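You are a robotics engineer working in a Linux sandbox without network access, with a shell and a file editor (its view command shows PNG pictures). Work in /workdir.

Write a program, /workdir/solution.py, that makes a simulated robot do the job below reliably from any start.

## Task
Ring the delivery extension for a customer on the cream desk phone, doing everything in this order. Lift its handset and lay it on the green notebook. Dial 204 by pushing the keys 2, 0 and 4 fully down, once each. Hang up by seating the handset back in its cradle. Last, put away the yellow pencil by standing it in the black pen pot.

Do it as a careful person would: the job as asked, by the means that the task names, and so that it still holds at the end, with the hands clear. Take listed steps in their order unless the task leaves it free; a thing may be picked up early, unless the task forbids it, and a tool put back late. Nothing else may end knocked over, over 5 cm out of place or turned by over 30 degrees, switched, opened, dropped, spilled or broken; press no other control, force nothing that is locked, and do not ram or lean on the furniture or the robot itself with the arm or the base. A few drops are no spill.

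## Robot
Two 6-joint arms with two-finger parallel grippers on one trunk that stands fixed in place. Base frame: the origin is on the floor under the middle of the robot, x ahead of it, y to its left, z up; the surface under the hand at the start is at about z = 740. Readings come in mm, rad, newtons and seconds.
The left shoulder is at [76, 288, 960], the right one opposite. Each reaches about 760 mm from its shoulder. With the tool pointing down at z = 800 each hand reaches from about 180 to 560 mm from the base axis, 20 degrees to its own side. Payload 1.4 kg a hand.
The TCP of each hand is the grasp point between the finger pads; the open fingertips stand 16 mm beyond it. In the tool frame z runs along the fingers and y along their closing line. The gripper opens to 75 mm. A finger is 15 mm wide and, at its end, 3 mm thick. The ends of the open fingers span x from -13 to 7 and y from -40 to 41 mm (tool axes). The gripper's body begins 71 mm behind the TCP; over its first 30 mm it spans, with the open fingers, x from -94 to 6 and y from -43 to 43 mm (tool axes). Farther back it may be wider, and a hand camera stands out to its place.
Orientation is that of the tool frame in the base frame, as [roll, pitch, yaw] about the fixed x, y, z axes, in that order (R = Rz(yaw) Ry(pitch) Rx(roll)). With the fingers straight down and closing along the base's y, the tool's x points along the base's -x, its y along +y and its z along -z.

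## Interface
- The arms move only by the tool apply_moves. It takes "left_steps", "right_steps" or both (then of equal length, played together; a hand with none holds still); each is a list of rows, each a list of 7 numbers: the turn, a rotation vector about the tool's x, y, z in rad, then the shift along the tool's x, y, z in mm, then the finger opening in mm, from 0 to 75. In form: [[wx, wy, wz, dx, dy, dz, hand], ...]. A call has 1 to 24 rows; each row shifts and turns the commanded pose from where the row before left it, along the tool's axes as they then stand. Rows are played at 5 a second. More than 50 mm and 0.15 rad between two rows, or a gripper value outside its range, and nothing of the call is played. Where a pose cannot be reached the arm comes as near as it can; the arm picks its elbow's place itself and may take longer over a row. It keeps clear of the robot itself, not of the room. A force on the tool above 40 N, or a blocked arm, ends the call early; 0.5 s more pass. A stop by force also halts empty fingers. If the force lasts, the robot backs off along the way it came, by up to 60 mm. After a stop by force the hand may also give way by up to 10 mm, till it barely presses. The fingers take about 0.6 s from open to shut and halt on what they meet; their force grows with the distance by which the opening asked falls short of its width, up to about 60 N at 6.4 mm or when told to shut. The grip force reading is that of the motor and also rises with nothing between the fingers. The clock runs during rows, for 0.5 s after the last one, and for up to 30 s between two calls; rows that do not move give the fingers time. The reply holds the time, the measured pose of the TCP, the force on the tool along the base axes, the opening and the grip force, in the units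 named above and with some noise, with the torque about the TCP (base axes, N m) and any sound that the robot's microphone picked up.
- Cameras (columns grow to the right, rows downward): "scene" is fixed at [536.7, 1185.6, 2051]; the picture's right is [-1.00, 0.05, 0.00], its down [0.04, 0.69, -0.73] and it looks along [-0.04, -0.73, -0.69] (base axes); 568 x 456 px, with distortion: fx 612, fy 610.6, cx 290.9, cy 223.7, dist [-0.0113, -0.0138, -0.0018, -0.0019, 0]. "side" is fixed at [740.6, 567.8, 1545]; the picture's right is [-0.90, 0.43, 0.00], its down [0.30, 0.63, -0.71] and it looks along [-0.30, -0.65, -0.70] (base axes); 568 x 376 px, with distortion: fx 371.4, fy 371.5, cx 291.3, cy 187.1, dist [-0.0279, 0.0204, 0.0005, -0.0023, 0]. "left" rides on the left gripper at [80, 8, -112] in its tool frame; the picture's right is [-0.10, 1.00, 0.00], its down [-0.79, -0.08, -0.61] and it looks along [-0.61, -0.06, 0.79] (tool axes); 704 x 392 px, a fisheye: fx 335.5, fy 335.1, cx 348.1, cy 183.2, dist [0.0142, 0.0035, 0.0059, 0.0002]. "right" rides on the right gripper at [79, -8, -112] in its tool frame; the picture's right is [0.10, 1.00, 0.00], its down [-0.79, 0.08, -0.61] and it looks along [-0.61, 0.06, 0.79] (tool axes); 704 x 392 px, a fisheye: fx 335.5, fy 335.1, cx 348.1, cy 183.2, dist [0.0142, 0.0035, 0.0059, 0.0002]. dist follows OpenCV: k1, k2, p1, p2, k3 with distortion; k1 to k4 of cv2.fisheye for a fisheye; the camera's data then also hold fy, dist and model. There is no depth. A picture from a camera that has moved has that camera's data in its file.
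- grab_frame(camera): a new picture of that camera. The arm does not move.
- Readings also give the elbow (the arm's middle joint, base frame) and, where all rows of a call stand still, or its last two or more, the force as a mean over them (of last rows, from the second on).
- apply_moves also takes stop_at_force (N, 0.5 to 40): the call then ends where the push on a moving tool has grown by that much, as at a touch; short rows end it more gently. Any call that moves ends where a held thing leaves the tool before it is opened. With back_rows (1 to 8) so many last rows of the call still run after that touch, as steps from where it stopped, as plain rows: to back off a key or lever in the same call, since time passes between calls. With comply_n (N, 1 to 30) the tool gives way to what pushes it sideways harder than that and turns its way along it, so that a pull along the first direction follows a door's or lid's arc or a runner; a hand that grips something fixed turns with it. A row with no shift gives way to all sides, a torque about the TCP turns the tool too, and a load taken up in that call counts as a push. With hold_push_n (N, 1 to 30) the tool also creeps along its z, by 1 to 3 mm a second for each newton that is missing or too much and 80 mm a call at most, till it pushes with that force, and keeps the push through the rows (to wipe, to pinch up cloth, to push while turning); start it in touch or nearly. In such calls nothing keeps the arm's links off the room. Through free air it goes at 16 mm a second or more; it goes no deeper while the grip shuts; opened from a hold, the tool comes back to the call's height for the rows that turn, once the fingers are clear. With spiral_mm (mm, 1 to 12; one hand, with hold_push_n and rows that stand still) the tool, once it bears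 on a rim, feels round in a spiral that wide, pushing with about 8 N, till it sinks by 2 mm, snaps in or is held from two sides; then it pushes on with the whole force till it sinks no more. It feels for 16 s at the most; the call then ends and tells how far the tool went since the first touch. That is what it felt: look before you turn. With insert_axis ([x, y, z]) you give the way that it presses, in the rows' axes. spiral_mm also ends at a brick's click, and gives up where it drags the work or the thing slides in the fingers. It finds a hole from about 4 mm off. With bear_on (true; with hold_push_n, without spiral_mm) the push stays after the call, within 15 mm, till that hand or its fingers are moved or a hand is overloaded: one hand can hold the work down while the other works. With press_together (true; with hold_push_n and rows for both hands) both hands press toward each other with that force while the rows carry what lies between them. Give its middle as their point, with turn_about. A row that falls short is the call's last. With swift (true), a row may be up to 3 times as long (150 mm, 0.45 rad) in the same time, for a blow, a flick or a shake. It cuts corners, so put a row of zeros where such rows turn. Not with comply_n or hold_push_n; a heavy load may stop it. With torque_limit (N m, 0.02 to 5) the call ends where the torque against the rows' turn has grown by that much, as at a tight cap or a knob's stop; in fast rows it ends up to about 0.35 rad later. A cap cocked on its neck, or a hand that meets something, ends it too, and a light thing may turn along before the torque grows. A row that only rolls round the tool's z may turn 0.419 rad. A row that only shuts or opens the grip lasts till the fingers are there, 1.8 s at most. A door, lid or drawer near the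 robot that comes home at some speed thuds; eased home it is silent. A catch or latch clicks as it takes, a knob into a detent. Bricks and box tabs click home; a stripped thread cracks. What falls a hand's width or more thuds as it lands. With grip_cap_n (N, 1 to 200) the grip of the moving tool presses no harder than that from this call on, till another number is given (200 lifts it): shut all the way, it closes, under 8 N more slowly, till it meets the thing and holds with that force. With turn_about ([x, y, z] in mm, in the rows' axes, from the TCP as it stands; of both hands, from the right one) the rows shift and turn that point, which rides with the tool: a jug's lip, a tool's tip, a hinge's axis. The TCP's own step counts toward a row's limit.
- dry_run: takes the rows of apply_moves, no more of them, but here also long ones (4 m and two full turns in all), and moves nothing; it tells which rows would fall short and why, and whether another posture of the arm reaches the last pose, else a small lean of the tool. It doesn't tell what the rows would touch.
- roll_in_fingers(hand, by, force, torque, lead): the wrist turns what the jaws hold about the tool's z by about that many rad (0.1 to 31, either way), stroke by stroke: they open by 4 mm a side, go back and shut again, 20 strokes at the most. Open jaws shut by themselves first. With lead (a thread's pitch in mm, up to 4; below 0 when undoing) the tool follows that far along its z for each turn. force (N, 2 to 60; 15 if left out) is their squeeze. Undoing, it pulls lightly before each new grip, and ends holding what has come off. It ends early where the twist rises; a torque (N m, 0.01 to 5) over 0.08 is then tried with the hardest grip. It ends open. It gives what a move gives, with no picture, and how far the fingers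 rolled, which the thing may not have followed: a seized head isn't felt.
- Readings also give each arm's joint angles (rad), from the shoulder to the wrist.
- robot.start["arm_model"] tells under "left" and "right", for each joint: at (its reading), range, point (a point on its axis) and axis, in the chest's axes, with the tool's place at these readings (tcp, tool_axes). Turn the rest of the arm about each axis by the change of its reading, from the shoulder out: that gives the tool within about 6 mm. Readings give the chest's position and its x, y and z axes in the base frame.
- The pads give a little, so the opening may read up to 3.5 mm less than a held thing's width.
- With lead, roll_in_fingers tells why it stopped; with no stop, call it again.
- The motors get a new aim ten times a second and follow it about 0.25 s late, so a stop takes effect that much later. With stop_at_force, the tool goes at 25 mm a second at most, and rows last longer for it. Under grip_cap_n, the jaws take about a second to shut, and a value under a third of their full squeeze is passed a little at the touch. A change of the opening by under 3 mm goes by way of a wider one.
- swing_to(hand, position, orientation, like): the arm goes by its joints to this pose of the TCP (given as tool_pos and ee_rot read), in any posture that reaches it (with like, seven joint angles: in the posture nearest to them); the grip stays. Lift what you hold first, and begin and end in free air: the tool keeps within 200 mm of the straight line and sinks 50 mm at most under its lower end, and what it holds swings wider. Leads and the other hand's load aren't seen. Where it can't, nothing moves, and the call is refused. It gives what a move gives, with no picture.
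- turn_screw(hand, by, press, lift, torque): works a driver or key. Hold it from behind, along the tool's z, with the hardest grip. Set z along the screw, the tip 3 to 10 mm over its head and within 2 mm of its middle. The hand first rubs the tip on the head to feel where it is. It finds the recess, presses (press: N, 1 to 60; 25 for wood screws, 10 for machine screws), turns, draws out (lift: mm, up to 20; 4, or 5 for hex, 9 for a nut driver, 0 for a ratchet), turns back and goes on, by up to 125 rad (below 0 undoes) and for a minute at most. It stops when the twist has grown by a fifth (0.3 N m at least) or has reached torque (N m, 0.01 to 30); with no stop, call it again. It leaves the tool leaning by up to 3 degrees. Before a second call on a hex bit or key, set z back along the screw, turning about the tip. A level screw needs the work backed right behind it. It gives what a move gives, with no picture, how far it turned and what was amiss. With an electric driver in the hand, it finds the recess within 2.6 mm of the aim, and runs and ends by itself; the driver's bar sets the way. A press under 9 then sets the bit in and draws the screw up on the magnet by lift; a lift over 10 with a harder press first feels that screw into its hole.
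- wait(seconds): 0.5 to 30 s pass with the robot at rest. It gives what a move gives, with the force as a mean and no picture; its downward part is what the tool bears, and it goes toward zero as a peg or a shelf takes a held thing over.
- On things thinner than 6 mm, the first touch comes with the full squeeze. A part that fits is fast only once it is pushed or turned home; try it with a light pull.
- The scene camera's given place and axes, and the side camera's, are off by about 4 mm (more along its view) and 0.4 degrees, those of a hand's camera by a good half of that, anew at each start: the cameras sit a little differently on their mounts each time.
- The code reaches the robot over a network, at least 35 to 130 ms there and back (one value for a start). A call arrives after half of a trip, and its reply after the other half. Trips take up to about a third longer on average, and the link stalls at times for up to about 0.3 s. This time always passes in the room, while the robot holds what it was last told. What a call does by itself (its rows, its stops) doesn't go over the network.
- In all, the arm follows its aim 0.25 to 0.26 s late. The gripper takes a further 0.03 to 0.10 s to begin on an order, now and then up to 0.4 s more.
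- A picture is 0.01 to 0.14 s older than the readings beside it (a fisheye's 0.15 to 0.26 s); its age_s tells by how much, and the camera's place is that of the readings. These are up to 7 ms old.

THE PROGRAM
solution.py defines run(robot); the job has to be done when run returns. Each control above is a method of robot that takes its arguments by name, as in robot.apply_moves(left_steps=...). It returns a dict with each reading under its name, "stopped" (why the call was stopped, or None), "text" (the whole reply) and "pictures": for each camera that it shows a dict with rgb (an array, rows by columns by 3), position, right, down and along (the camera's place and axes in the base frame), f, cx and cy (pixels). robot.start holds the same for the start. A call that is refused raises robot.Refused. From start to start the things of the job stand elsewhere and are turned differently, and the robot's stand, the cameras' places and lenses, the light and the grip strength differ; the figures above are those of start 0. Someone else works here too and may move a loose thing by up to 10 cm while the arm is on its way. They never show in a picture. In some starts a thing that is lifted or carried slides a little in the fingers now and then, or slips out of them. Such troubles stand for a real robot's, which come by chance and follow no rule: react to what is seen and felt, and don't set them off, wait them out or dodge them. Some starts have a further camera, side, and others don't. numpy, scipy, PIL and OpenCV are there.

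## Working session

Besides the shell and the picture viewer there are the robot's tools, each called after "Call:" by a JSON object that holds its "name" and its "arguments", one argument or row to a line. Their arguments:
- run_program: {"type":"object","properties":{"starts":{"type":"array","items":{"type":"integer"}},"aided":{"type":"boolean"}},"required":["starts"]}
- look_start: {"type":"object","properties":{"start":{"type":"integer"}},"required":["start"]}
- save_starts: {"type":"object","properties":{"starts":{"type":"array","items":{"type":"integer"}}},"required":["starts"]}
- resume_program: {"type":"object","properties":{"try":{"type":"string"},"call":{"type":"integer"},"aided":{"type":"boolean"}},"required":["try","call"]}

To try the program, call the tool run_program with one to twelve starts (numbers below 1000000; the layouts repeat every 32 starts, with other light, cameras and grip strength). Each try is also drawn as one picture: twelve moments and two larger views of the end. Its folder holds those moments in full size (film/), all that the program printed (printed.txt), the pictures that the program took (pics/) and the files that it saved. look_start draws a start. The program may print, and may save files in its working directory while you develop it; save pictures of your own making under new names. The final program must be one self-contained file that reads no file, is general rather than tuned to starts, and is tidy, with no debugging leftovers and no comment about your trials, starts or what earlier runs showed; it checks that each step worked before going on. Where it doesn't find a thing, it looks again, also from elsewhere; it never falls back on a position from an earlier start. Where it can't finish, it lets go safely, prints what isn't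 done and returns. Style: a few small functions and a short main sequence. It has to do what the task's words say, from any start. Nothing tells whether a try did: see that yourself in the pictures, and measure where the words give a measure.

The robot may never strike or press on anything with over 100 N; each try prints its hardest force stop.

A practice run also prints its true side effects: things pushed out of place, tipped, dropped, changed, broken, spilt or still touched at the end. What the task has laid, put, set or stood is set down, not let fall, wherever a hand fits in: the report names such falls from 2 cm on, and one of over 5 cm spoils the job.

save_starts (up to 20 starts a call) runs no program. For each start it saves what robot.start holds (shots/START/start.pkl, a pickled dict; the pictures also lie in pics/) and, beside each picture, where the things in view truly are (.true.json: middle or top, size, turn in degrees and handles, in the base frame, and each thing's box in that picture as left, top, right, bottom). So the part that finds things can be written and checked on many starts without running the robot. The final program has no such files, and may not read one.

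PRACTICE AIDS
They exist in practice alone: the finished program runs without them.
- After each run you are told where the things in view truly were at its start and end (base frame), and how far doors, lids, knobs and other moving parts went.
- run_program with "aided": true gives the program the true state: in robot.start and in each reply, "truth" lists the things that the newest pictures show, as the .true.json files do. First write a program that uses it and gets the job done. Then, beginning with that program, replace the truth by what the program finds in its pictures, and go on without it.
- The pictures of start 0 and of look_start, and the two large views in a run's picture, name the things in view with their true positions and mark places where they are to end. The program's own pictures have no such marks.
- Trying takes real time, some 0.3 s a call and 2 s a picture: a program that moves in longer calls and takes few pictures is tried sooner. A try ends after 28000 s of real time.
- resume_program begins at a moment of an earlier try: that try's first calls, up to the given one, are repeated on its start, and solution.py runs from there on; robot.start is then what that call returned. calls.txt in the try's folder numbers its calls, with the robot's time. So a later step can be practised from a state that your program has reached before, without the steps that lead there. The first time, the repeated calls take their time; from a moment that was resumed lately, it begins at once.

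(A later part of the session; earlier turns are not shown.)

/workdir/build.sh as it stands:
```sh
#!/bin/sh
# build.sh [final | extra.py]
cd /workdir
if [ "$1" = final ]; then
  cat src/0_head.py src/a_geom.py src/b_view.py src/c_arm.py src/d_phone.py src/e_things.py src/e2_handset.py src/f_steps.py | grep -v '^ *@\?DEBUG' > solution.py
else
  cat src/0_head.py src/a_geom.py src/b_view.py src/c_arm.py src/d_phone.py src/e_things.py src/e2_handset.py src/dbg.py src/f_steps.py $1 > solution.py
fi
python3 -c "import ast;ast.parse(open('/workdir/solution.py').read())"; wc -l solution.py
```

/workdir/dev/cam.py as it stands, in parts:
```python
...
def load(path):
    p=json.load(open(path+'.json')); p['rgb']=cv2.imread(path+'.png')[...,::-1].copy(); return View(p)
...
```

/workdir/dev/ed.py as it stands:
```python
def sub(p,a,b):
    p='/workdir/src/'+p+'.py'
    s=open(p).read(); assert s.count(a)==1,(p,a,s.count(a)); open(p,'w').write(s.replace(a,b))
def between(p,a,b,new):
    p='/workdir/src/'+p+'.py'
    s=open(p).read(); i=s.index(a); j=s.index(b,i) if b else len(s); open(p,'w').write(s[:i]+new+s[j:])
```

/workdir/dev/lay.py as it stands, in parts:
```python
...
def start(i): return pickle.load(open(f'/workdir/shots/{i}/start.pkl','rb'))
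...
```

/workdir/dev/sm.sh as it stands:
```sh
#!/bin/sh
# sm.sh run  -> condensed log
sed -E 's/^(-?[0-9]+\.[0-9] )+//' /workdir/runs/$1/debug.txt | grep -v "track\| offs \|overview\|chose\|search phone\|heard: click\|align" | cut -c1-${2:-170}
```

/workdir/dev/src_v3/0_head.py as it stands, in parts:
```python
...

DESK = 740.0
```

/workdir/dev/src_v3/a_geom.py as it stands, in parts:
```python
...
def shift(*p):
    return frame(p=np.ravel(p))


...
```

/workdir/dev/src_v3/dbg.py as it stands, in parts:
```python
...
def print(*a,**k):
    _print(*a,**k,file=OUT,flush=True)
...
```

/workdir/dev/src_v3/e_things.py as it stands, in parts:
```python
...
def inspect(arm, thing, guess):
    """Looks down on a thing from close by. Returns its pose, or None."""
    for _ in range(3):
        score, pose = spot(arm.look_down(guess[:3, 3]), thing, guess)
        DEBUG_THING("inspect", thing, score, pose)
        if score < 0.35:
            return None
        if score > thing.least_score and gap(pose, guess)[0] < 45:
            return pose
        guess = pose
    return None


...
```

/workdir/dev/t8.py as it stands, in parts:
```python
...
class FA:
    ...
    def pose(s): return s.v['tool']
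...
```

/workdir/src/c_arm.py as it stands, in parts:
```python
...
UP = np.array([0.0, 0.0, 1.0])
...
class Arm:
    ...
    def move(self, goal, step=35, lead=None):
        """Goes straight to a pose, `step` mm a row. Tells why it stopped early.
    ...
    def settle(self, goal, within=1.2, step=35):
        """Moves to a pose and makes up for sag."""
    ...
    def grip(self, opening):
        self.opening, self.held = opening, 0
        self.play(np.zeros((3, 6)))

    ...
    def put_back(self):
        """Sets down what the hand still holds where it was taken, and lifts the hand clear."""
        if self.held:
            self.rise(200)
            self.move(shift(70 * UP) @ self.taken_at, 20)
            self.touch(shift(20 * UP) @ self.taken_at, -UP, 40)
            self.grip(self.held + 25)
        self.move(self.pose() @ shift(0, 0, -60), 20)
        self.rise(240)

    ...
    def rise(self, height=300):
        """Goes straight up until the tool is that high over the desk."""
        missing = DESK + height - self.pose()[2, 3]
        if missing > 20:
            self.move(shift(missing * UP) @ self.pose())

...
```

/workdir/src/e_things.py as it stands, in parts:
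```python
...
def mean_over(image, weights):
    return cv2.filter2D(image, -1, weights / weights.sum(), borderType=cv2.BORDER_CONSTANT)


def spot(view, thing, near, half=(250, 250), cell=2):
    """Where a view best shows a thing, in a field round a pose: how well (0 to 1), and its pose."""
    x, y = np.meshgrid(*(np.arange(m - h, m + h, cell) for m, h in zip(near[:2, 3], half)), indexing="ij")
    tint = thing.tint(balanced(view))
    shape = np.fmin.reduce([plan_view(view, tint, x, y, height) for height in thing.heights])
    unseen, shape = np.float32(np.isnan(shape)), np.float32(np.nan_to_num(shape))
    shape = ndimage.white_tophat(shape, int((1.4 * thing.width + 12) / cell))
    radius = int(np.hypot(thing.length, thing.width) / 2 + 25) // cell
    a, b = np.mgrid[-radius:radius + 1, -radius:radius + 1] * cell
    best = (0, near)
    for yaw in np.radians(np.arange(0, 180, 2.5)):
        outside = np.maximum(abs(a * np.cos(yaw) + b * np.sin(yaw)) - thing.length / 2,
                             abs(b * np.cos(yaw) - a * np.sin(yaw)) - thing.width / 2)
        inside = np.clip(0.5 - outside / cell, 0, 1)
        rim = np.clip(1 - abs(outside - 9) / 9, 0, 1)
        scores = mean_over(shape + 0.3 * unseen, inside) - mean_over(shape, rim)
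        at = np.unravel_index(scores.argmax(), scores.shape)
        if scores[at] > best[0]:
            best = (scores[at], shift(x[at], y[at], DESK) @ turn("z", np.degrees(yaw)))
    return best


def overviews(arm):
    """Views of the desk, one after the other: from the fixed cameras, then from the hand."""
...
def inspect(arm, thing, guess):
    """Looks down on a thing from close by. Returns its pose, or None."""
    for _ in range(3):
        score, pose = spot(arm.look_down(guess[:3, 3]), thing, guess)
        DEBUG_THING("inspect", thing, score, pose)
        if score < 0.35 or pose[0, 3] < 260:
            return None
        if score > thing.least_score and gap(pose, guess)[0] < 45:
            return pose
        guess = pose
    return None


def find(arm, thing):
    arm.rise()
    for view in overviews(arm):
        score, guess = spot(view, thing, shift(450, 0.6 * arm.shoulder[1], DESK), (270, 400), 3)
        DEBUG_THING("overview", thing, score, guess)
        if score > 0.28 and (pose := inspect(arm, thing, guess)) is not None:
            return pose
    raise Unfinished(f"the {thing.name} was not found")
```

```bash
cd /workdir; python3 - <<'E'
import sys; sys.path.insert(0,'dev')
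from ed import *
sub('c_arm','''            self.rise(200)
            self.move(shift(70 * UP) @ self.taken_at, 20)
''','''            self.rise(220)
            self.move(shift((self.pose() - self.taken_at)[2, 3] * UP) @ self.taken_at, 25)
            self.settle(shift(45 * UP) @ self.taken_at, 3, 20)
''')
sub('e_things','''        if score < 0.35 or pose[0, 3] < 260:
''','''        if score < 0.35:
''')
sub('e_things','''        scores = mean_over(shape + 0.3 * unseen, inside) - mean_over(shape, rim)
''','''        scores = (mean_over(shape + 0.3 * unseen, inside) - mean_over(shape, rim)) * (x > DESK_FRONT)
''')
sub('e_things','''    arm.rise()
    for view in overviews(arm):''','''    arm.rise()
    arm.grip(75)
    for view in overviews(arm):''')
sub('0_head','DESK = 740.0\n','DESK = 740.0\nDESK_FRONT = 240\n')
E
cat > dev/dk.py <<'E'
import pickle,glob,numpy as np
E
python3 - <<'E'
import json,glob
for f in sorted(glob.glob('/workdir/shots/*/pics/*scene.true.json'))[:40]:
    d=json.load(open(f)); d=d if isinstance(d,list) else d.get('things',d)
    print(f.split('/')[3],[(t['name'],t.get('centre') or t.get('middle')) for t in d if t['name'] in('notebook','pen pot','pencil')])
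E
./build.sh dev/ex9.py
```

```text
0 [('notebook', [371.0, 176.0, 746.0]), ('pencil', [350.0, -91.0, 743.0]), ('pen pot', [400.0, -248.0, 787.0])]
1 [('notebook', [388.0, 127.0, 746.0]), ('pencil', [350.0, -141.0, 743.0]), ('pen pot', [423.0, -236.0, 787.0])]
10 [('notebook', [340.0, 216.0, 746.0]), ('pencil', [350.0, -91.0, 743.0]), ('pen pot', [440.0, -108.0, 787.0])]
11 [('notebook', [301.0, 202.0, 746.0]), ('pencil', [350.0, -41.0, 743.0]), ('pen pot', [398.0, -202.0, 787.0]), ('pencil', [715.0, -445.0, 743.0])]
12 [('notebook', [442.0, 162.0, 746.0]), ('pencil', [400.0, -91.0, 743.0]), ('pen pot', [475.0, -216.0, 787.0])]
13 [('notebook', [410.0, 156.0, 746.0]), ('pencil', [350.0, -91.0, 743.0]), ('pen pot', [434.0, -252.0, 787.0])]
14 [('notebook', [440.0, 145.0, 746.0]), ('pencil', [400.0, -91.0, 743.0]), ('pen pot', [489.0, -277.0, 787.0])]
15 [('notebook', [398.0, 103.0, 746.0]), ('pencil', [400.0, -191.0, 743.0]), ('pen pot', [475.0, -366.0, 787.0])]
16 [('notebook', [420.0, 137.0, 746.0]), ('pencil', [350.0, -141.0, 743.0]), ('pen pot', [455.0, -236.0, 787.0])]
17 [('notebook', [474.0, -28.0, 746.0]), ('pencil', [350.0, -191.0, 743.0]), ('pen pot', [422.0, -272.0, 787.0])]
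18 [('notebook', [362.0, 312.0, 746.0]), ('pencil', [350.0, -41.0, 743.0]), ('pen pot', [398.0, -224.0, 787.0]), ('pencil', [715.0, -445.0, 743.0])]
19 [('notebook', [435.0, 177.0, 746.0]), ('pencil', [400.0, -141.0, 743.0]), ('pen pot', [454.0, -305.0, 787.0])]
2 [('notebook', [435.0, 184.0, 746.0]), ('pencil', [400.0, -141.0, 743.0]), ('pen pot', [488.0, -244.0, 787.0])]
20 [('notebook', [342.0, 117.0, 746.0]), ('pencil', [350.0, -191.0, 743.0]), ('pen pot', [409.0, -359.0, 787.0])]
21 [('notebook', [395.0, 262.0, 746.0]), ('pencil', [350.0, -91.0, 743.0]), ('pen pot', [434.0, -232.0, 787.0])]
22 [('notebook', [425.0, 269.0, 746.0]), ('pencil', [350.0, -91.0, 743.0]), ('pen pot', [435.0, -219.0, 787.0])]
23 [('notebook', [466.0, 138.0, 746.0]), ('pencil', [400.0, -191.0, 743.0]), ('pen pot', [497.0, -278.0, 787.0])]
24 [('notebook', [376.0, 59.0, 746.0]), ('pencil', [400.0, -141.0, 743.0]), ('pen pot', [476.0, -320.0, 787.0])]
25 [('notebook', [355.0, 101.0, 746.0]), ('pencil', [350.0, -141.0, 743.0]), ('pen pot', [454.0, -229.0, 787.0])]
26 [('notebook', [476.0, 204.0, 746.0]), ('pencil', [400.0, -141.0, 743.0]), ('pen pot', [491.0, -153.0, 787.0])]
27 [('notebook', [415.0, 185.0, 746.0]), ('pencil', [350.0, -141.0, 743.0]), ('pen pot', [432.0, -211.0, 787.0])]
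28 [('notebook', [414.0, 166.0, 746.0]), ('pencil', [350.0, -91.0, 743.0]), ('pen pot', [421.0, -197.0, 787.0])]
29 [('notebook', [458.0, 202.0, 746.0]), ('pencil', [400.0, -91.0, 743.0]), ('pen pot', [516.0, -204.0, 787.0])]
3 [('notebook', [349.0, 250.0, 746.0]), ('pencil', [350.0, -41.0, 743.0]), ('pen pot', [368.0, -202.0, 787.0]), ('pencil', [715.0, -445.0, 743.0])]
30 [('notebook', [433.0, 161.0, 746.0]), ('pencil', [400.0, -191.0, 743.0]), ('pen pot', [481.0, -269.0, 787.0])]
31 [('notebook', [415.0, 222.0, 746.0]), ('pencil', [350.0, -141.0, 743.0]), ('pen pot', [432.0, -344.0, 787.0])]
32 [('notebook', [371.0, 176.0, 746.0]), ('pencil', [350.0, -91.0, 743.0]), ('pen pot', [400.0, -248.0, 787.0])]
33 [('notebook', [388.0, 127.0, 746.0]), ('pencil', [350.0, -141.0, 743.0]), ('pen pot', [423.0, -236.0, 787.0])]
34 [('notebook', [435.0, 184.0, 746.0]), ('pencil', [400.0, -141.0, 743.0]), ('pen pot', [488.0, -244.0, 787.0])]
35 [('notebook', [349.0, 250.0, 746.0]), ('pencil', [350.0, -41.0, 743.0]), ('pen pot', [368.0, -202.0, 787.0]), ('pencil', [715.0, -445.0, 743.0])]
36 [('notebook', [376.0, 58.0, 746.0]), ('pencil', [400.0, -191.0, 743.0]), ('pen pot', [480.0, -290.0, 787.0])]
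37 [('notebook', [390.0, 212.0, 746.0]), ('pencil', [350.0, -91.0, 743.0]), ('pen pot', [421.0, -159.0, 787.0])]
38 [('notebook', [417.0, 135.0, 746.0]), ('pencil', [350.0, -141.0, 743.0]), ('pen pot', [461.0, -262.0, 787.0])]
39 [('notebook', [401.0, 265.0, 746.0]), ('pencil', [350.0, -91.0, 743.0]), ('pen pot', [440.0, -220.0, 787.0])]
4 [('notebook', [376.0, 58.0, 746.0]), ('pencil', [400.0, -191.0, 743.0]), ('pen pot', [480.0, -290.0, 787.0])]
5 [('notebook', [390.0, 212.0, 746.0]), ('pencil', [350.0, -91.0, 743.0]), ('pen pot', [421.0, -159.0, 787.0])]
6 [('notebook', [417.0, 135.0, 746.0]), ('pencil', [350.0, -141.0, 743.0]), ('pen pot', [461.0, -262.0, 787.0])]
7 [('notebook', [401.0, 265.0, 746.0]), ('pencil', [350.0, -91.0, 743.0]), ('pen pot', [440.0, -220.0, 787.0])]
8 [('notebook', [388.0, 293.0, 746.0]), ('pencil', [383.0, 112.0, 743.0]), ('pen pot', [511.0, 81.0, 787.0])]
9 [('notebook', [402.0, 263.0, 746.0]), ('pencil', [350.0, -41.0, 743.0]), ('pen pot', [370.0, -199.0, 787.0]), ('pencil', [715.0, -445.0, 743.0])]
1290 solution.py
```

Call:
{"name": "run_program", "arguments": {
  "starts": [129,131,133,138],
  "aided": true
}}

```text
start 129: the program ran to its end; ended at 557 s after 516 calls; force stops 0; side effects: none; picture: runs/021_start129/film.png
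truly, at the start (base frame, mm): coaching phone handset middle [681.0, 39.0, 856.0], turned -90.0 degrees; notebook middle [388.0, 127.0, 746.0], turned -70.0 degrees; coaching phone two key middle [676.0, -64.0, 823.0], slid to 0.0 (shut 0.0, open 2.0); coaching phone zero key middle [641.0, -64.0, 780.0], slid to 0.0 (shut 0.0, open 2.0); coaching phone four key middle [665.0, -43.0, 809.0], slid to 0.0 (shut 0.0, open 2.0); coaching phone cradle top [696.0, 39.0, 844.0], turned -90.0 degrees; pencil middle [350.0, -141.0, 743.0], turned 180.0 degrees; pen pot middle [423.0, -236.0, 787.0], turned -25.0 degrees; ballpoint middle [421.0, -211.0, 805.0], turned 65.0 degrees; ballpoint middle [402.0, -251.0, 805.0], turned 65.0 degrees; mug middle [590.0, -220.0, 787.0], turned 20.0 degrees
truly, at the end (base frame, mm): coaching phone handset middle [681.0, 42.0, 856.0], turned -90.0 degrees; notebook middle [388.0, 127.0, 746.0], turned -70.0 degrees; coaching phone two key middle [676.0, -64.0, 823.0], slid to 0.0 (shut 0.0, open 2.0); coaching phone zero key middle [641.0, -64.0, 780.0], slid to 0.0 (shut 0.0, open 2.0); coaching phone four key middle [665.0, -43.0, 809.0], slid to 0.0 (shut 0.0, open 2.0); coaching phone cradle top [696.0, 39.0, 844.0], turned -90.0 degrees; pencil middle [441.0, -248.0, 818.0], turned 120.0 degrees; pen pot middle [425.0, -237.0, 787.0], turned -24.0 degrees; ballpoint middle [405.0, -252.0, 805.0], turned 66.0 degrees; ballpoint middle [423.0, -212.0, 805.0], turned 66.0 degrees; sponge middle [560.0, -360.0, 756.0]; mug middle [590.0, -220.0, 787.0], turned 20.0 degrees
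truly, parts that move: coaching phone two key slides from 0 (shut) to 2 (open) mm: 0 at the start, 0 to 1.4 on the way, 0 at the end; coaching phone zero key slides from 0 (shut) to 2 (open) mm: 0 at the start, 0 to 1.5 on the way, 0 at the end; coaching phone four key slides from 0 (shut) to 2 (open) mm: 0 at the start, 0 to 1.4 on the way, 0 at the end; coaching phone redial key slides from 0 (shut) to 2 (open) mm: 0 at the start, 0 to 0 on the way, 0 at the end; coaching phone star key slides from 0 (shut) to 2 (open) mm: 0 at the start, 0 to 0 on the way, 0 at the end; coaching phone mail key slides from 0 (shut) to 2 (open) mm: 0 at the start, 0 to 0 on the way, 0 at the end; coaching phone seven key slides from 0 (shut) to 2 (open) mm: 0 at the start, 0 to 0 on the way, 0 at the end; coaching phone eight key slides from 0 (shut) to 2 (open) mm: 0 at the start, 0 to 0 on the way, 0 at the end

start 131: the program ran to its end; ended at 587 s after 516 calls; force stops 0; side effects: none; picture: runs/021_start131/film.png
truly, at the start (base frame, mm): coaching phone handset middle [681.0, 139.0, 856.0], turned -90.0 degrees; notebook middle [349.0, 250.0, 746.0], turned -88.0 degrees; coaching phone two key middle [676.0, 36.0, 823.0], slid to 0.0 (shut 0.0, open 2.0); coaching phone zero key middle [641.0, 36.0, 780.0], slid to 0.0 (shut 0.0, open 2.0); coaching phone four key middle [665.0, 57.0, 809.0], slid to 0.0 (shut 0.0, open 2.0); coaching phone cradle top [696.0, 139.0, 844.0], turned -90.0 degrees; pencil middle [350.0, -41.0, 743.0], turned -180.0 degrees; pen pot middle [368.0, -202.0, 787.0], turned -8.0 degrees; ballpoint middle [353.0, -222.0, 805.0], turned 82.0 degrees; ballpoint middle [359.0, -179.0, 805.0], turned 82.0 degrees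; sponge middle [560.0, -260.0, 756.0]; ticket card middle [570.0, -430.0, 740.0], turned -87.0 degrees; mug middle [590.0, -120.0, 787.0], turned 20.0 degrees; ink pad middle [714.0, -270.0, 748.0], turned -90.0 degrees; extension card middle [560.0, -590.0, 740.0], turned -94.0 degrees; pencil middle [715.0, -445.0, 743.0], turned 178.0 degrees
truly, at the end (base frame, mm): coaching phone handset middle [681.0, 139.0, 856.0], turned -90.0 degrees; notebook middle [349.0, 250.0, 746.0], turned -88.0 degrees; coaching phone two key middle [676.0, 36.0, 823.0], slid to 0.0 (shut 0.0, open 2.0); coaching phone zero key middle [641.0, 36.0, 780.0], slid to 0.0 (shut 0.0, open 2.0); coaching phone four key middle [665.0, 57.0, 809.0], slid to 0.0 (shut 0.0, open 2.0); coaching phone cradle top [696.0, 139.0, 844.0], turned -90.0 degrees; pencil middle [372.0, -183.0, 817.0], turned -131.0 degrees; pen pot middle [368.0, -202.0, 787.0], turned -8.0 degrees; ballpoint middle [357.0, -225.0, 803.0], turned 77.0 degrees; ballpoint middle [359.0, -178.0, 805.0], turned 82.0 degrees; sponge middle [560.0, -260.0, 756.0]
truly, parts that move: coaching phone two key slides from 0 (shut) to 2 (open) mm: 0 at the start, 0 to 1.5 on the way, 0 at the end; coaching phone zero key slides from 0 (shut) to 2 (open) mm: 0 at the start, 0 to 1.5 on the way, 0 at the end; coaching phone four key slides from 0 (shut) to 2 (open) mm: 0 at the start, 0 to 1.5 on the way, 0 at the end; coaching phone star key slides from 0 (shut) to 2 (open) mm: 0 at the start, 0 to 0 on the way, 0 at the end; coaching phone redial key slides from 0 (shut) to 2 (open) mm: 0 at the start, 0 to 0 on the way, 0 at the end; coaching phone seven key slides from 0 (shut) to 2 (open) mm: 0 at the start, 0 to 0 on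 the way, 0 at the end; coaching phone mail key slides from 0 (shut) to 2 (open) mm: 0 at the start, 0 to 0 on the way, 0 at the end; coaching phone eight key slides from 0 (shut) to 2 (open) mm: 0 at the start, 0 to 0 on the way, 0 at the end

start 133: the program ran to its end; ended at 579 s after 519 calls; force stops 0; side effects: none; picture: runs/021_start133/film.png
truly, at the start (base frame, mm): coaching phone handset middle [681.0, 89.0, 856.0], turned -90.0 degrees; notebook middle [390.0, 212.0, 746.0], turned 179.0 degrees; coaching phone two key middle [676.0, -14.0, 823.0], slid to 0.0 (shut 0.0, open 2.0); coaching phone zero key middle [641.0, -14.0, 780.0], slid to 0.0 (shut 0.0, open 2.0); coaching phone four key middle [665.0, 7.0, 809.0], slid to 0.0 (shut 0.0, open 2.0); coaching phone cradle top [696.0, 89.0, 844.0], turned -90.0 degrees; pencil middle [350.0, -91.0, 743.0], turned -180.0 degrees; pen pot middle [421.0, -159.0, 787.0], turned 21.0 degrees; ballpoint middle [418.0, -184.0, 805.0], turned 112.0 degrees; ballpoint middle [402.0, -143.0, 805.0], turned 112.0 degrees; sponge middle [560.0, -310.0, 756.0]; mug middle [590.0, -170.0, 787.0], turned 20.0 degrees; ticket card middle [570.0, -480.0, 740.0], turned -87.0 degrees; ink pad middle [714.0, -320.0, 748.0], turned -90.0 degrees; coaching phone speaker key middle [641.0, -69.0, 780.0], slid to 0.0 (shut 0.0, open 2.0); coaching phone mute key middle [658.0, -69.0, 801.0], slid to 0.0 (shut 0.0, open 2.0)
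truly, at the end (base frame, mm): coaching phone handset middle [681.0, 93.0, 856.0], turned -90.0 degrees; notebook middle [390.0, 212.0, 746.0], turned 179.0 degrees; coaching phone two key middle [677.0, -14.0, 823.0], slid to 0.0 (shut 0.0, open 2.0); coaching phone zero key middle [641.0, -14.0, 780.0], slid to 0.0 (shut 0.0, open 2.0); coaching phone four key middle [665.0, 7.0, 809.0], slid to 0.0 (shut 0.0, open 2.0); coaching phone cradle top [696.0, 89.0, 844.0], turned -90.0 degrees; pencil middle [441.0, -153.0, 818.0], turned 114.0 degrees; pen pot middle [423.0, -158.0, 787.0], turned 22.0 degrees; ballpoint middle [420.0, -183.0, 805.0], turned 112.0 degrees; ballpoint middle [404.0, -143.0, 805.0], turned 112.0 degrees; sponge middle [560.0, -310.0, 756.0]; mug middle [590.0, -170.0, 787.0], turned 20.0 degrees
truly, parts that move: coaching phone two key slides from 0 (shut) to 2 (open) mm: 0 at the start, 0 to 1.5 on the way, 0 at the end; coaching phone zero key slides from 0 (shut) to 2 (open) mm: 0 at the start, 0 to 1.5 on the way, 0 at the end; coaching phone four key slides from 0 (shut) to 2 (open) mm: 0 at the start, 0 to 1.5 on the way, 0 at the end; coaching phone speaker key slides from 0 (shut) to 2 (open) mm: 0 at the start, 0 to 0 on the way, 0 at the end; coaching phone mute key slides from 0 (shut) to 2 (open) mm: 0 at the start, 0 to 0 on the way, 0 at the end; coaching phone redial key slides from 0 (shut) to 2 (open) mm: 0 at the start, 0 to 0 on the way, 0 at the end; coaching phone star key slides from 0 (shut) to 2 (open) mm: 0 at the start, 0 to 0 on the way, 0 at the end; coaching phone seven key slides from 0 (shut) to 2 (open) mm: 0 at the start, 0 to 0 on the way, 0 at the end

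start 138: the program ran to its end; ended at 405 s after 271 calls; force stops 0; side effects: coach handset on the floor; picture: runs/021_start138/film.png
truly, at the start (base frame, mm): coaching phone handset middle [681.0, 89.0, 856.0], turned -90.0 degrees; notebook middle [340.0, 216.0, 746.0], turned 77.0 degrees; coaching phone two key middle [676.0, -14.0, 823.0], slid to 0.0 (shut 0.0, open 2.0); coaching phone zero key middle [641.0, -14.0, 780.0], slid to 0.0 (shut 0.0, open 2.0); coaching phone four key middle [665.0, 7.0, 809.0], slid to 0.0 (shut 0.0, open 2.0); coaching phone cradle top [696.0, 89.0, 844.0], turned -90.0 degrees; pencil middle [350.0, -91.0, 743.0], turned -180.0 degrees; pen pot middle [440.0, -108.0, 787.0], turned 18.0 degrees; ballpoint middle [435.0, -133.0, 805.0], turned 108.0 degrees; sponge middle [560.0, -310.0, 756.0]; ballpoint middle [422.0, -91.0, 805.0], turned 108.0 degrees; mug middle [590.0, -170.0, 787.0], turned 20.0 degrees; ticket card middle [570.0, -480.0, 740.0], turned -87.0 degrees; ink pad middle [714.0, -320.0, 748.0], turned -90.0 degrees; coaching phone speaker key middle [641.0, -69.0, 780.0], slid to 0.0 (shut 0.0, open 2.0); coaching phone mute key middle [658.0, -69.0, 801.0], slid to 0.0 (shut 0.0, open 2.0)
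truly, at the end (base frame, mm): coaching phone handset middle [-140.0, 408.0, 25.0], turned 115.0 degrees; notebook middle [340.0, 216.0, 746.0], turned 77.0 degrees; coaching phone two key middle [676.0, -14.0, 823.0], slid to 0.0 (shut 0.0, open 2.0); coaching phone zero key middle [641.0, -14.0, 780.0], slid to 0.0 (shut 0.0, open 2.0); coaching phone four key middle [665.0, 7.0, 809.0], slid to 0.0 (shut 0.0, open 2.0); coaching phone cradle top [696.0, 89.0, 844.0], turned -90.0 degrees; pencil middle [350.0, -91.0, 743.0], turned -180.0 degrees; pen pot middle [440.0, -108.0, 787.0], turned 18.0 degrees; ballpoint middle [435.0, -133.0, 805.0], turned 108.0 degrees; ballpoint middle [422.0, -91.0, 805.0], turned 108.0 degrees; sponge middle [560.0, -310.0, 756.0]
truly, parts that move: coaching phone two key slides from 0 (shut) to 2 (open) mm: 0 at the start, 0 to 0 on the way, 0 at the end; coaching phone zero key slides from 0 (shut) to 2 (open) mm: 0 at the start, 0 to 0 on the way, 0 at the end; coaching phone four key slides from 0 (shut) to 2 (open) mm: 0 at the start, 0 to 0 on the way, 0 at the end; coaching phone speaker key slides from 0 (shut) to 2 (open) mm: 0 at the start, 0 to 0 on the way, 0 at the end; coaching phone mute key slides from 0 (shut) to 2 (open) mm: 0 at the start, 0 to 0 on the way, 0 at the end; coaching phone redial key slides from 0 (shut) to 2 (open) mm: 0 at the start, 0 to 0 on the way, 0 at the end; coaching phone star key slides from 0 (shut) to 2 (open) mm: 0 at the start, 0 to 0 on the way, 0 at the end; coaching phone seven key slides from 0 (shut) to 2 (open) mm: 0 at the start, 0 to 0 on the way, 0 at the end
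```

```bash
cd /workdir; dev/sm.sh 021_start138 170 | head -50; cat runs/021_start138/printed.txt | tail -3
```

```text
[0] ===== get_ready
[27] inspect green notebook 0.92 ([338.0, 223.0], 168) ([340.0, 216.0, 746.0], 77.0, 0)
[31] ===== lay_handset
[37] inspect green notebook 0.93 ([336.0, 219.0], 165) ([340.0, 216.0, 746.0], 77.0, 0)
[50] at grasp [1.  1.3 0.1]
[52] take 41.6
[54] held handset 41.6 [695.4  87.7 845. ] -1 50 err [ 0.7 -3.2  1.4 -0.2 -0.2 -0.4]
[58] held handset 41.6 [687.9  90.7 888.9] -1 48 err [ 2.5 -1.4  1.7  0.3 -0.7 -0.9]
[58] FAULT notebook [-89.9  -3.1]
[63]   ! 81.4 None ["left hand out of reach, approached as far as the arm can: row 2 (row 2: the arm would meet the robot's body; short by 8.0 mm and 0.035 rad)"]
[64]   ! 82.5 None ["left hand out of reach, approached as far as the arm can: row 2 (row 2: the arm would meet the robot's body; short by 9.0 mm and 0.035 rad)"]
[66] held handset 41.6 [255.7 212.2 799.3] -11 2 err [-5.2  0.7 -1.9 -0.3  0.9 -1.7]
[78] touch [-29.7  11.6   7.5]
[79]   ! 94.7 None ["left hand out of reach, approached as far as the arm can: row 1 (row 1: the arm would meet the robot's body; short by 15.0 mm and 0.035 rad)"]
[81] held handset 41.6 [214.4 228.3 762.9] -11 -6 err [-4.7  0.6 -0.4  0.8  9.8 -1.3]
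[82]   ! 97.5 None ['heard: thud']
[82] let go at [187.5 238.1 764.8]
[83]   ! 98.5 None ["left hand out of reach, approached as far as the arm can: row 2 (row 2: the arm would meet the robot's body; short by 12.0 mm and 0.0 rad)"]
[85]   ! 100.8 None ["left hand out of reach, approached as far as the arm can: row 2 (row 2: the arm would meet the robot's body; short by 30.0 mm and 0.0 rad)"]
[86]   ! 101.6 None ["left hand out of reach, approached as far as the arm can: row 1 (row 1: the arm would meet the robot's body; short by 6.0 mm and 0.017 rad)"]
[88] under green notebook 0.38 ([372.0, 204.0], 88) ([340.0, 216.0, 746.0], 77.0, 0)
[88] on notebook? handset 0.3 [194.9 233.2 753.2] -6 -1 err [787.6 300.   47.  121.6  34.2  99. ]
[89]   ! 104.5 None ["left hand out of reach, approached as far as the arm can: row 1 (row 1: the arm would meet the robot's body; short by 6.0 mm and 0.017 rad)"]
[92]   ! 106.6 None ["left hand out of reach, approached as far as the arm can: row 1 (row 1: the arm would meet the robot's body; short by 6.0 mm and 0.017 rad)"]
[95]   ! 108.7 None ["left hand out of reach, approached as far as the arm can: row 1 (row 1: the arm would meet the robot's body; short by 6.0 mm and 0.017 rad)"]
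[97] search handset 0.56 [284.1 348.3 741.5] 86 3 err [ 805.1  234.4  174.7 -102.8   58.8  -78.2]
[98]   ! 131.5 None ["left hand out of reach, approached as far as the arm can: row 2 (row 2: the arm would meet the robot's body; short by 31.0 mm and 0.052 rad)"]
[100] under green notebook 0.4 ([366.0, 154.0], 88) ([340.0, 216.0, 746.0], 77.0, 0)
[100] on notebook? handset 0.22 [280.8 356.4 753. ] -92 0 err [816.6 224.6 173.1  56.   90.9  44.7]
[100] place astray
[101]   ! 134.4 None ["left hand out of reach, approached as far as the arm can: row 2 (row 2: the arm would meet the robot's body; short by 32.0 mm and 0.0 rad)"]
[104]   ! 137.5 None ["left hand out of reach, approached as far as the arm can: row 2 (row 2: the arm would meet the robot's body; short by 33.0 mm and 0.017 rad)"]
[106] inspect green notebook 0.41 ([396.0, 221.0], 178) ([340.0, 216.0, 746.0], 77.0, 0)
[107]   ! 140.5 None ["left hand out of reach, approached as far as the arm can: row 2 (row 2: the arm would meet the robot's body; short by 36.0 mm and 0.0 rad)"]
[109] inspect green notebook 0.41 ([396.0, 221.0], 178) ([340.0, 216.0, 746.0], 77.0, 0)
[110] odd grasp [[0.26, 0.0, -0.97], [0.0, 0.0, 27.0]]
[112]   ! 146.1 None ["left hand out of reach, approached as far as the arm can: row 2 (row 2: the arm would meet the robot's body; short by 17.0 mm and 0.122 rad)"]
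[113]   ! 147.1 None ["left hand out of reach, approached as far as the arm can: row 2 (row 2: the arm would meet the robot's body; short by 17.0 mm and 0.122 rad)"]
[114]   ! 148.1 None ["left hand out of reach, approached as far as the arm can: row 2 (row 2: the arm would meet the robot's body; short by 17.0 mm and 0.122 rad)"]
[115]   ! 149.2 None ["left hand out of reach, approached as far as the arm can: row 2 (row 2: the arm would meet the robot's body; short by 17.0 mm and 0.122 rad)"]
[116]   ! 150.2 None ["left hand out of reach, approached as far as the arm can: row 2 (row 2: the arm would meet the robot's body; short by 17.0 mm and 0.122 rad)"]
[118] near handset 0.29 [289.2 342.5 744.9] -92 -3 err [808.8 241.8 175.9  55.2  93.7  45.8]
[119] let go at [188.1 236.5 768.2]
[120]   ! 154.0 None ["left hand out of reach, approached as far as the arm can: row 2 (row 2: the arm would meet the robot's body; short by 15.0 mm and 0.0 rad)"]
[122]   ! 156.2 None ["left hand out of reach, approached as far as the arm can: row 2 (row 2: the arm would meet the robot's body; short by 30.0 mm and 0.0 rad)"]
[123]   ! 157.1 None ["left hand out of reach, approached as far as the arm can: row 1 (row 1: the arm would meet the robot's body; short by 6.0 mm and 0.017 rad)"]
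[125] under green notebook 0.4 ([366.0, 173.0], 88) ([340.0, 216.0, 746.0], 77.0, 0)
[125] on notebook? handset 0.37 [200.3 234.1 753.1] -10 -4 err [788.9 302.5  53.  117.4  39.4 100.1]
[126]   ! 160.0 None ["left hand out of reach, approached as far as the arm can: row 1 (row 1: the arm would meet the robot's body; short by 6.0 mm and 0.017 rad)"]
[129]   ! 162.1 None ["left hand out of reach, approached as far as the arm can: row 1 (row 1: the arm would meet the robot's body; short by 6.0 mm and 0.017 rad)"]
```

View /workdir/runs/021_start138/film.png

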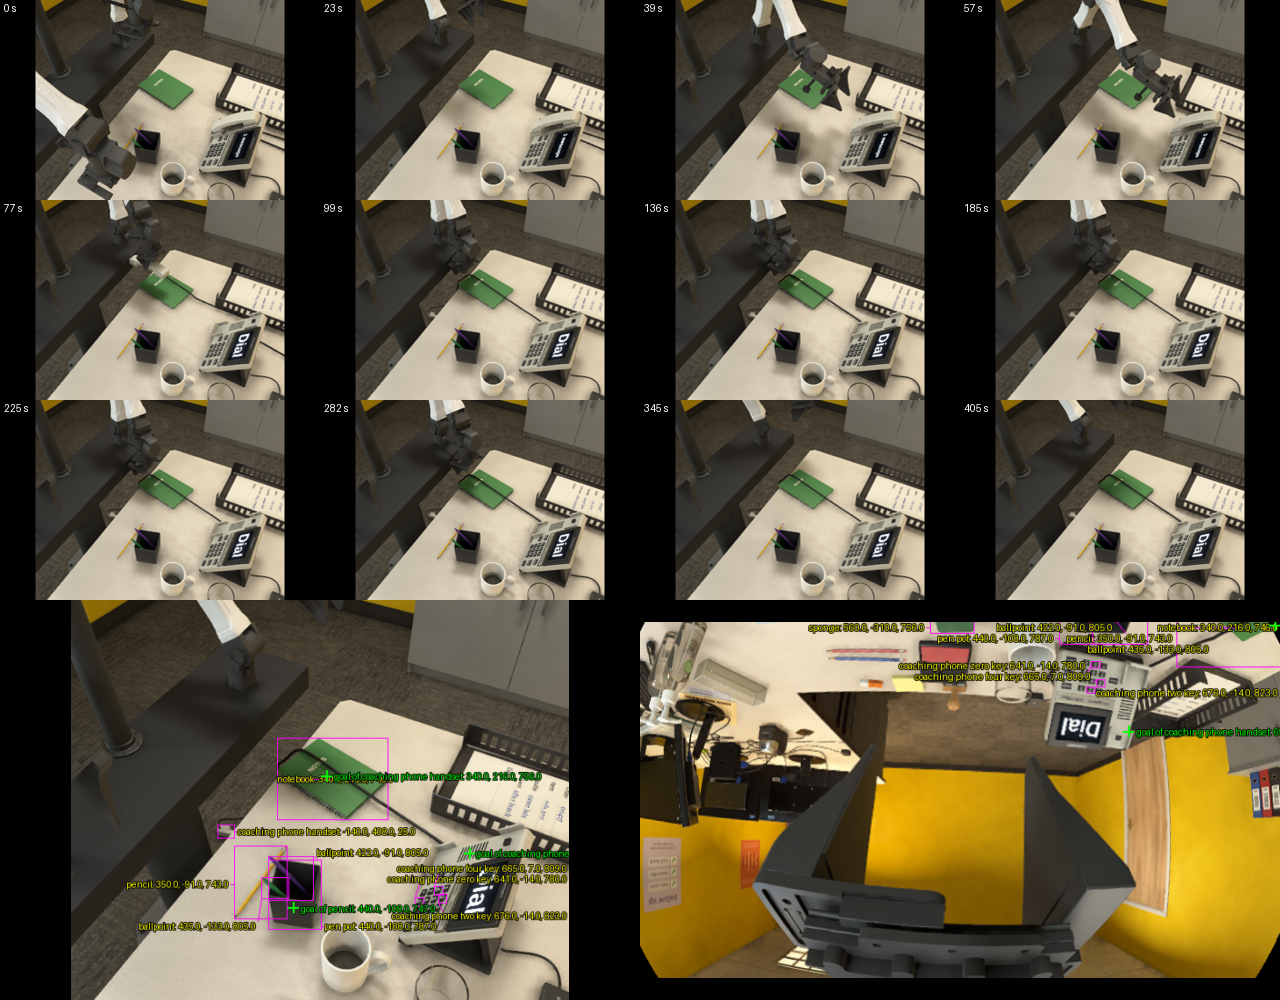

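```bash
cd /workdir; python3 - <<'E'
import pickle,numpy as np
np.set_printoptions(precision=3,suppress=True,linewidth=200)
L=pickle.load(open('runs/021_start138/log.pkl','rb'))['log']
for i in range(59,84):
    n,k,o=L[i]
    r=np.array(k.get('left_steps',[[0]*7]))
    print(i+1,n,len(r),r[:,:6].sum(0).round(2),o.get('left_tool_pos'),np.array(o.get('left_joint angles',[0])),o['stopped'],'OOR' if 'out of reach' in o['text'] else '', [x for x in o['text'].split('\n') if 'joints allow' in x])
s=pickle.load(open('shots/10/start.pkl','rb'))
print(np.array(s['arm_model']['left']['range']))
E
```

```text
60 apply_moves 3 [-0.01  0.08  0.01 27.04  2.89 33.51] [258.7, 212.5, 826.0] [ 0.438 -0.124  0.     2.588  0.38   1.663  0.243] None  ["left joints allow a turn about the tool's z of: [1.571, -1.92]"]
61 apply_moves 2 [-0.    0.04  0.01  6.92  1.45 -2.65] [256.9, 213.2, 824.9] [ 0.438 -0.115  0.     2.585  0.389  1.663  0.241] None  ["left joints allow a turn about the tool's z of: [1.396, -1.92]"]
62 apply_moves 2 [-0.    0.03  0.   10.86  2.36 -3.03] [256.6, 213.5, 825.5] [ 0.438 -0.12   0.     2.587  0.391  1.663  0.241] None  ["left joints allow a turn about the tool's z of: [0.0, -1.745]"]
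63 apply_moves 2 [-0.    0.05  0.01  8.78  1.34 -0.25] [256.5, 213.6, 825.2] [ 0.438 -0.117  0.     2.585  0.394  1.663  0.241] None OOR ["left joints allow a turn about the tool's z of: [1.396, -1.745]"]
64 apply_moves 2 [-0.    0.04  0.01 10.45  1.8  -2.04] [256.5, 213.5, 825.2] [ 0.438 -0.117  0.     2.585  0.394  1.663  0.241] None OOR ["left joints allow a turn about the tool's z of: [0.0, -1.745]"]
65 wait 1 [0 0 0 0 0 0] [256.5, 213.6, 825.2] [ 0.438 -0.117  0.     2.583  0.394  1.663  0.241] None  []
66 grab_frame 1 [0 0 0 0 0 0] None [0] None  []
67 apply_moves 2 [-0.    0.04  0.01 14.62  0.88 19.14] [256.1, 213.6, 809.4] [ 0.436 -0.065  0.     2.62   0.305  1.662  0.236] None  ["left joints allow a turn about the tool's z of: [0.524, -0.873]"]
68 apply_moves 1 [-0.    0.04  0.   10.39  1.52  4.53] [255.2, 214.6, 804.7] [ 0.435 -0.042  0.     2.625  0.288  1.662  0.236] None  ["left joints allow a turn about the tool's z of: [0.175, -0.698]"]
69 apply_moves 1 [ 0.   -0.   -0.    0.49 -0.04  1.9 ] [255.5, 214.9, 801.5] [ 0.431 -0.033  0.     2.634  0.265  1.66   0.236] None  ["left joints allow a turn about the tool's z of: [0.175, -0.698]"]
70 apply_moves 1 [-0.    0.   -0.    0.48 -0.04  1.9 ] [255.5, 215.2, 800.2] [ 0.429 -0.028  0.     2.637  0.258  1.66   0.236] None  ["left joints allow a turn about the tool's z of: [0.175, -0.698]"]
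71 apply_moves 1 [-0.    0.   -0.    0.48 -0.04  1.9 ] [255.3, 215.1, 798.6] [ 0.431 -0.024  0.     2.641  0.248  1.66   0.236] None  ["left joints allow a turn about the tool's z of: [0.175, -0.698]"]
72 apply_moves 1 [ 0.   -0.   -0.    0.48 -0.04  1.9 ] [218.1, 228.6, 786.6] [0.433 0.    0.    2.684 0.316 1.642 0.234] None  ["left joints allow a turn about the tool's z of: [0.175, -0.698]"]
73 apply_moves 1 [-0.    0.   -0.    0.49 -0.03  1.89] [218.1, 228.5, 786.7] [0.433 0.    0.    2.684 0.316 1.642 0.234] None  ["left joints allow a turn about the tool's z of: [0.175, -0.698]"]
74 apply_moves 1 [-0.    0.   -0.    0.49 -0.04  1.89] [218.2, 228.5, 786.7] [0.433 0.    0.    2.684 0.316 1.642 0.234] None  ["left joints allow a turn about the tool's z of: [0.175, -0.698]"]
75 apply_moves 1 [-0.    0.   -0.    0.49 -0.04  1.89] [218.2, 228.5, 786.7] [0.433 0.    0.    2.684 0.318 1.642 0.234] None  ["left joints allow a turn about the tool's z of: [0.175, -0.698]"]
76 apply_moves 1 [-0.    0.   -0.    0.48 -0.04  1.89] [218.2, 228.5, 786.7] [0.433 0.    0.    2.683 0.318 1.642 0.234] None  ["left joints allow a turn about the tool's z of: [0.175, -0.698]"]
77 apply_moves 1 [-0.    0.   -0.    0.48 -0.04  1.89] [218.2, 228.5, 786.7] [0.433 0.    0.    2.683 0.318 1.642 0.234] None  ["left joints allow a turn about the tool's z of: [0.175, -0.698]"]
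78 apply_moves 1 [-0.    0.   -0.    0.48 -0.04  1.89] [218.2, 228.5, 786.7] [0.435 0.    0.    2.683 0.318 1.642 0.234] None  ["left joints allow a turn about the tool's z of: [0.175, -0.698]"]
79 apply_moves 2 [ -0.01   0.06   0.    15.38   3.52 -15.66] [218.9, 228.5, 788.9] [ 0.435 -0.012  0.     2.681  0.328  1.644  0.23 ] None OOR ["left joints allow a turn about the tool's z of: [0.0, -0.524]"]
80 wait 1 [0 0 0 0 0 0] [218.9, 228.5, 788.9] [ 0.435 -0.012  0.     2.681  0.328  1.644  0.23 ] None  []
81 grab_frame 1 [0 0 0 0 0 0] None [0] None  []
82 apply_moves 3 [0. 0. 0. 0. 0. 0.] [194.6, 237.5, 790.6] [ 0.435 -0.012  0.     2.684  0.428  1.628  0.227] None  ["left joints allow a turn about the tool's z of: [0.0, -0.524]"]
83 apply_moves 6 [  0.    -0.02   0.    -4.9    0.33 -64.18] [193.1, 237.4, 793.0] [ 0.438 -0.026  0.     2.683  0.447  1.628  0.225] None OOR ["left joints allow a turn about the tool's z of: [0.0, -0.524]"]
84 apply_moves 3 [0. 0. 0. 0. 0. 0.] [193.2, 237.4, 793.0] [ 0.438 -0.026  0.     2.683  0.447  1.628  0.225] None  ["left joints allow a turn about the tool's z of: [0.0, -0.524]"]
[[-2.583  3.019]
 [-1.536  2.059]
 [ 0.     0.   ]
 [ 0.035  3.054]
 [-1.536  1.536]
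 [ 0.035  3.107]
 [-2.059  2.059]]
```

```bash
cd /workdir; cp -r src dev/src_v4; ./build.sh
```

```text
1254 solution.py
```

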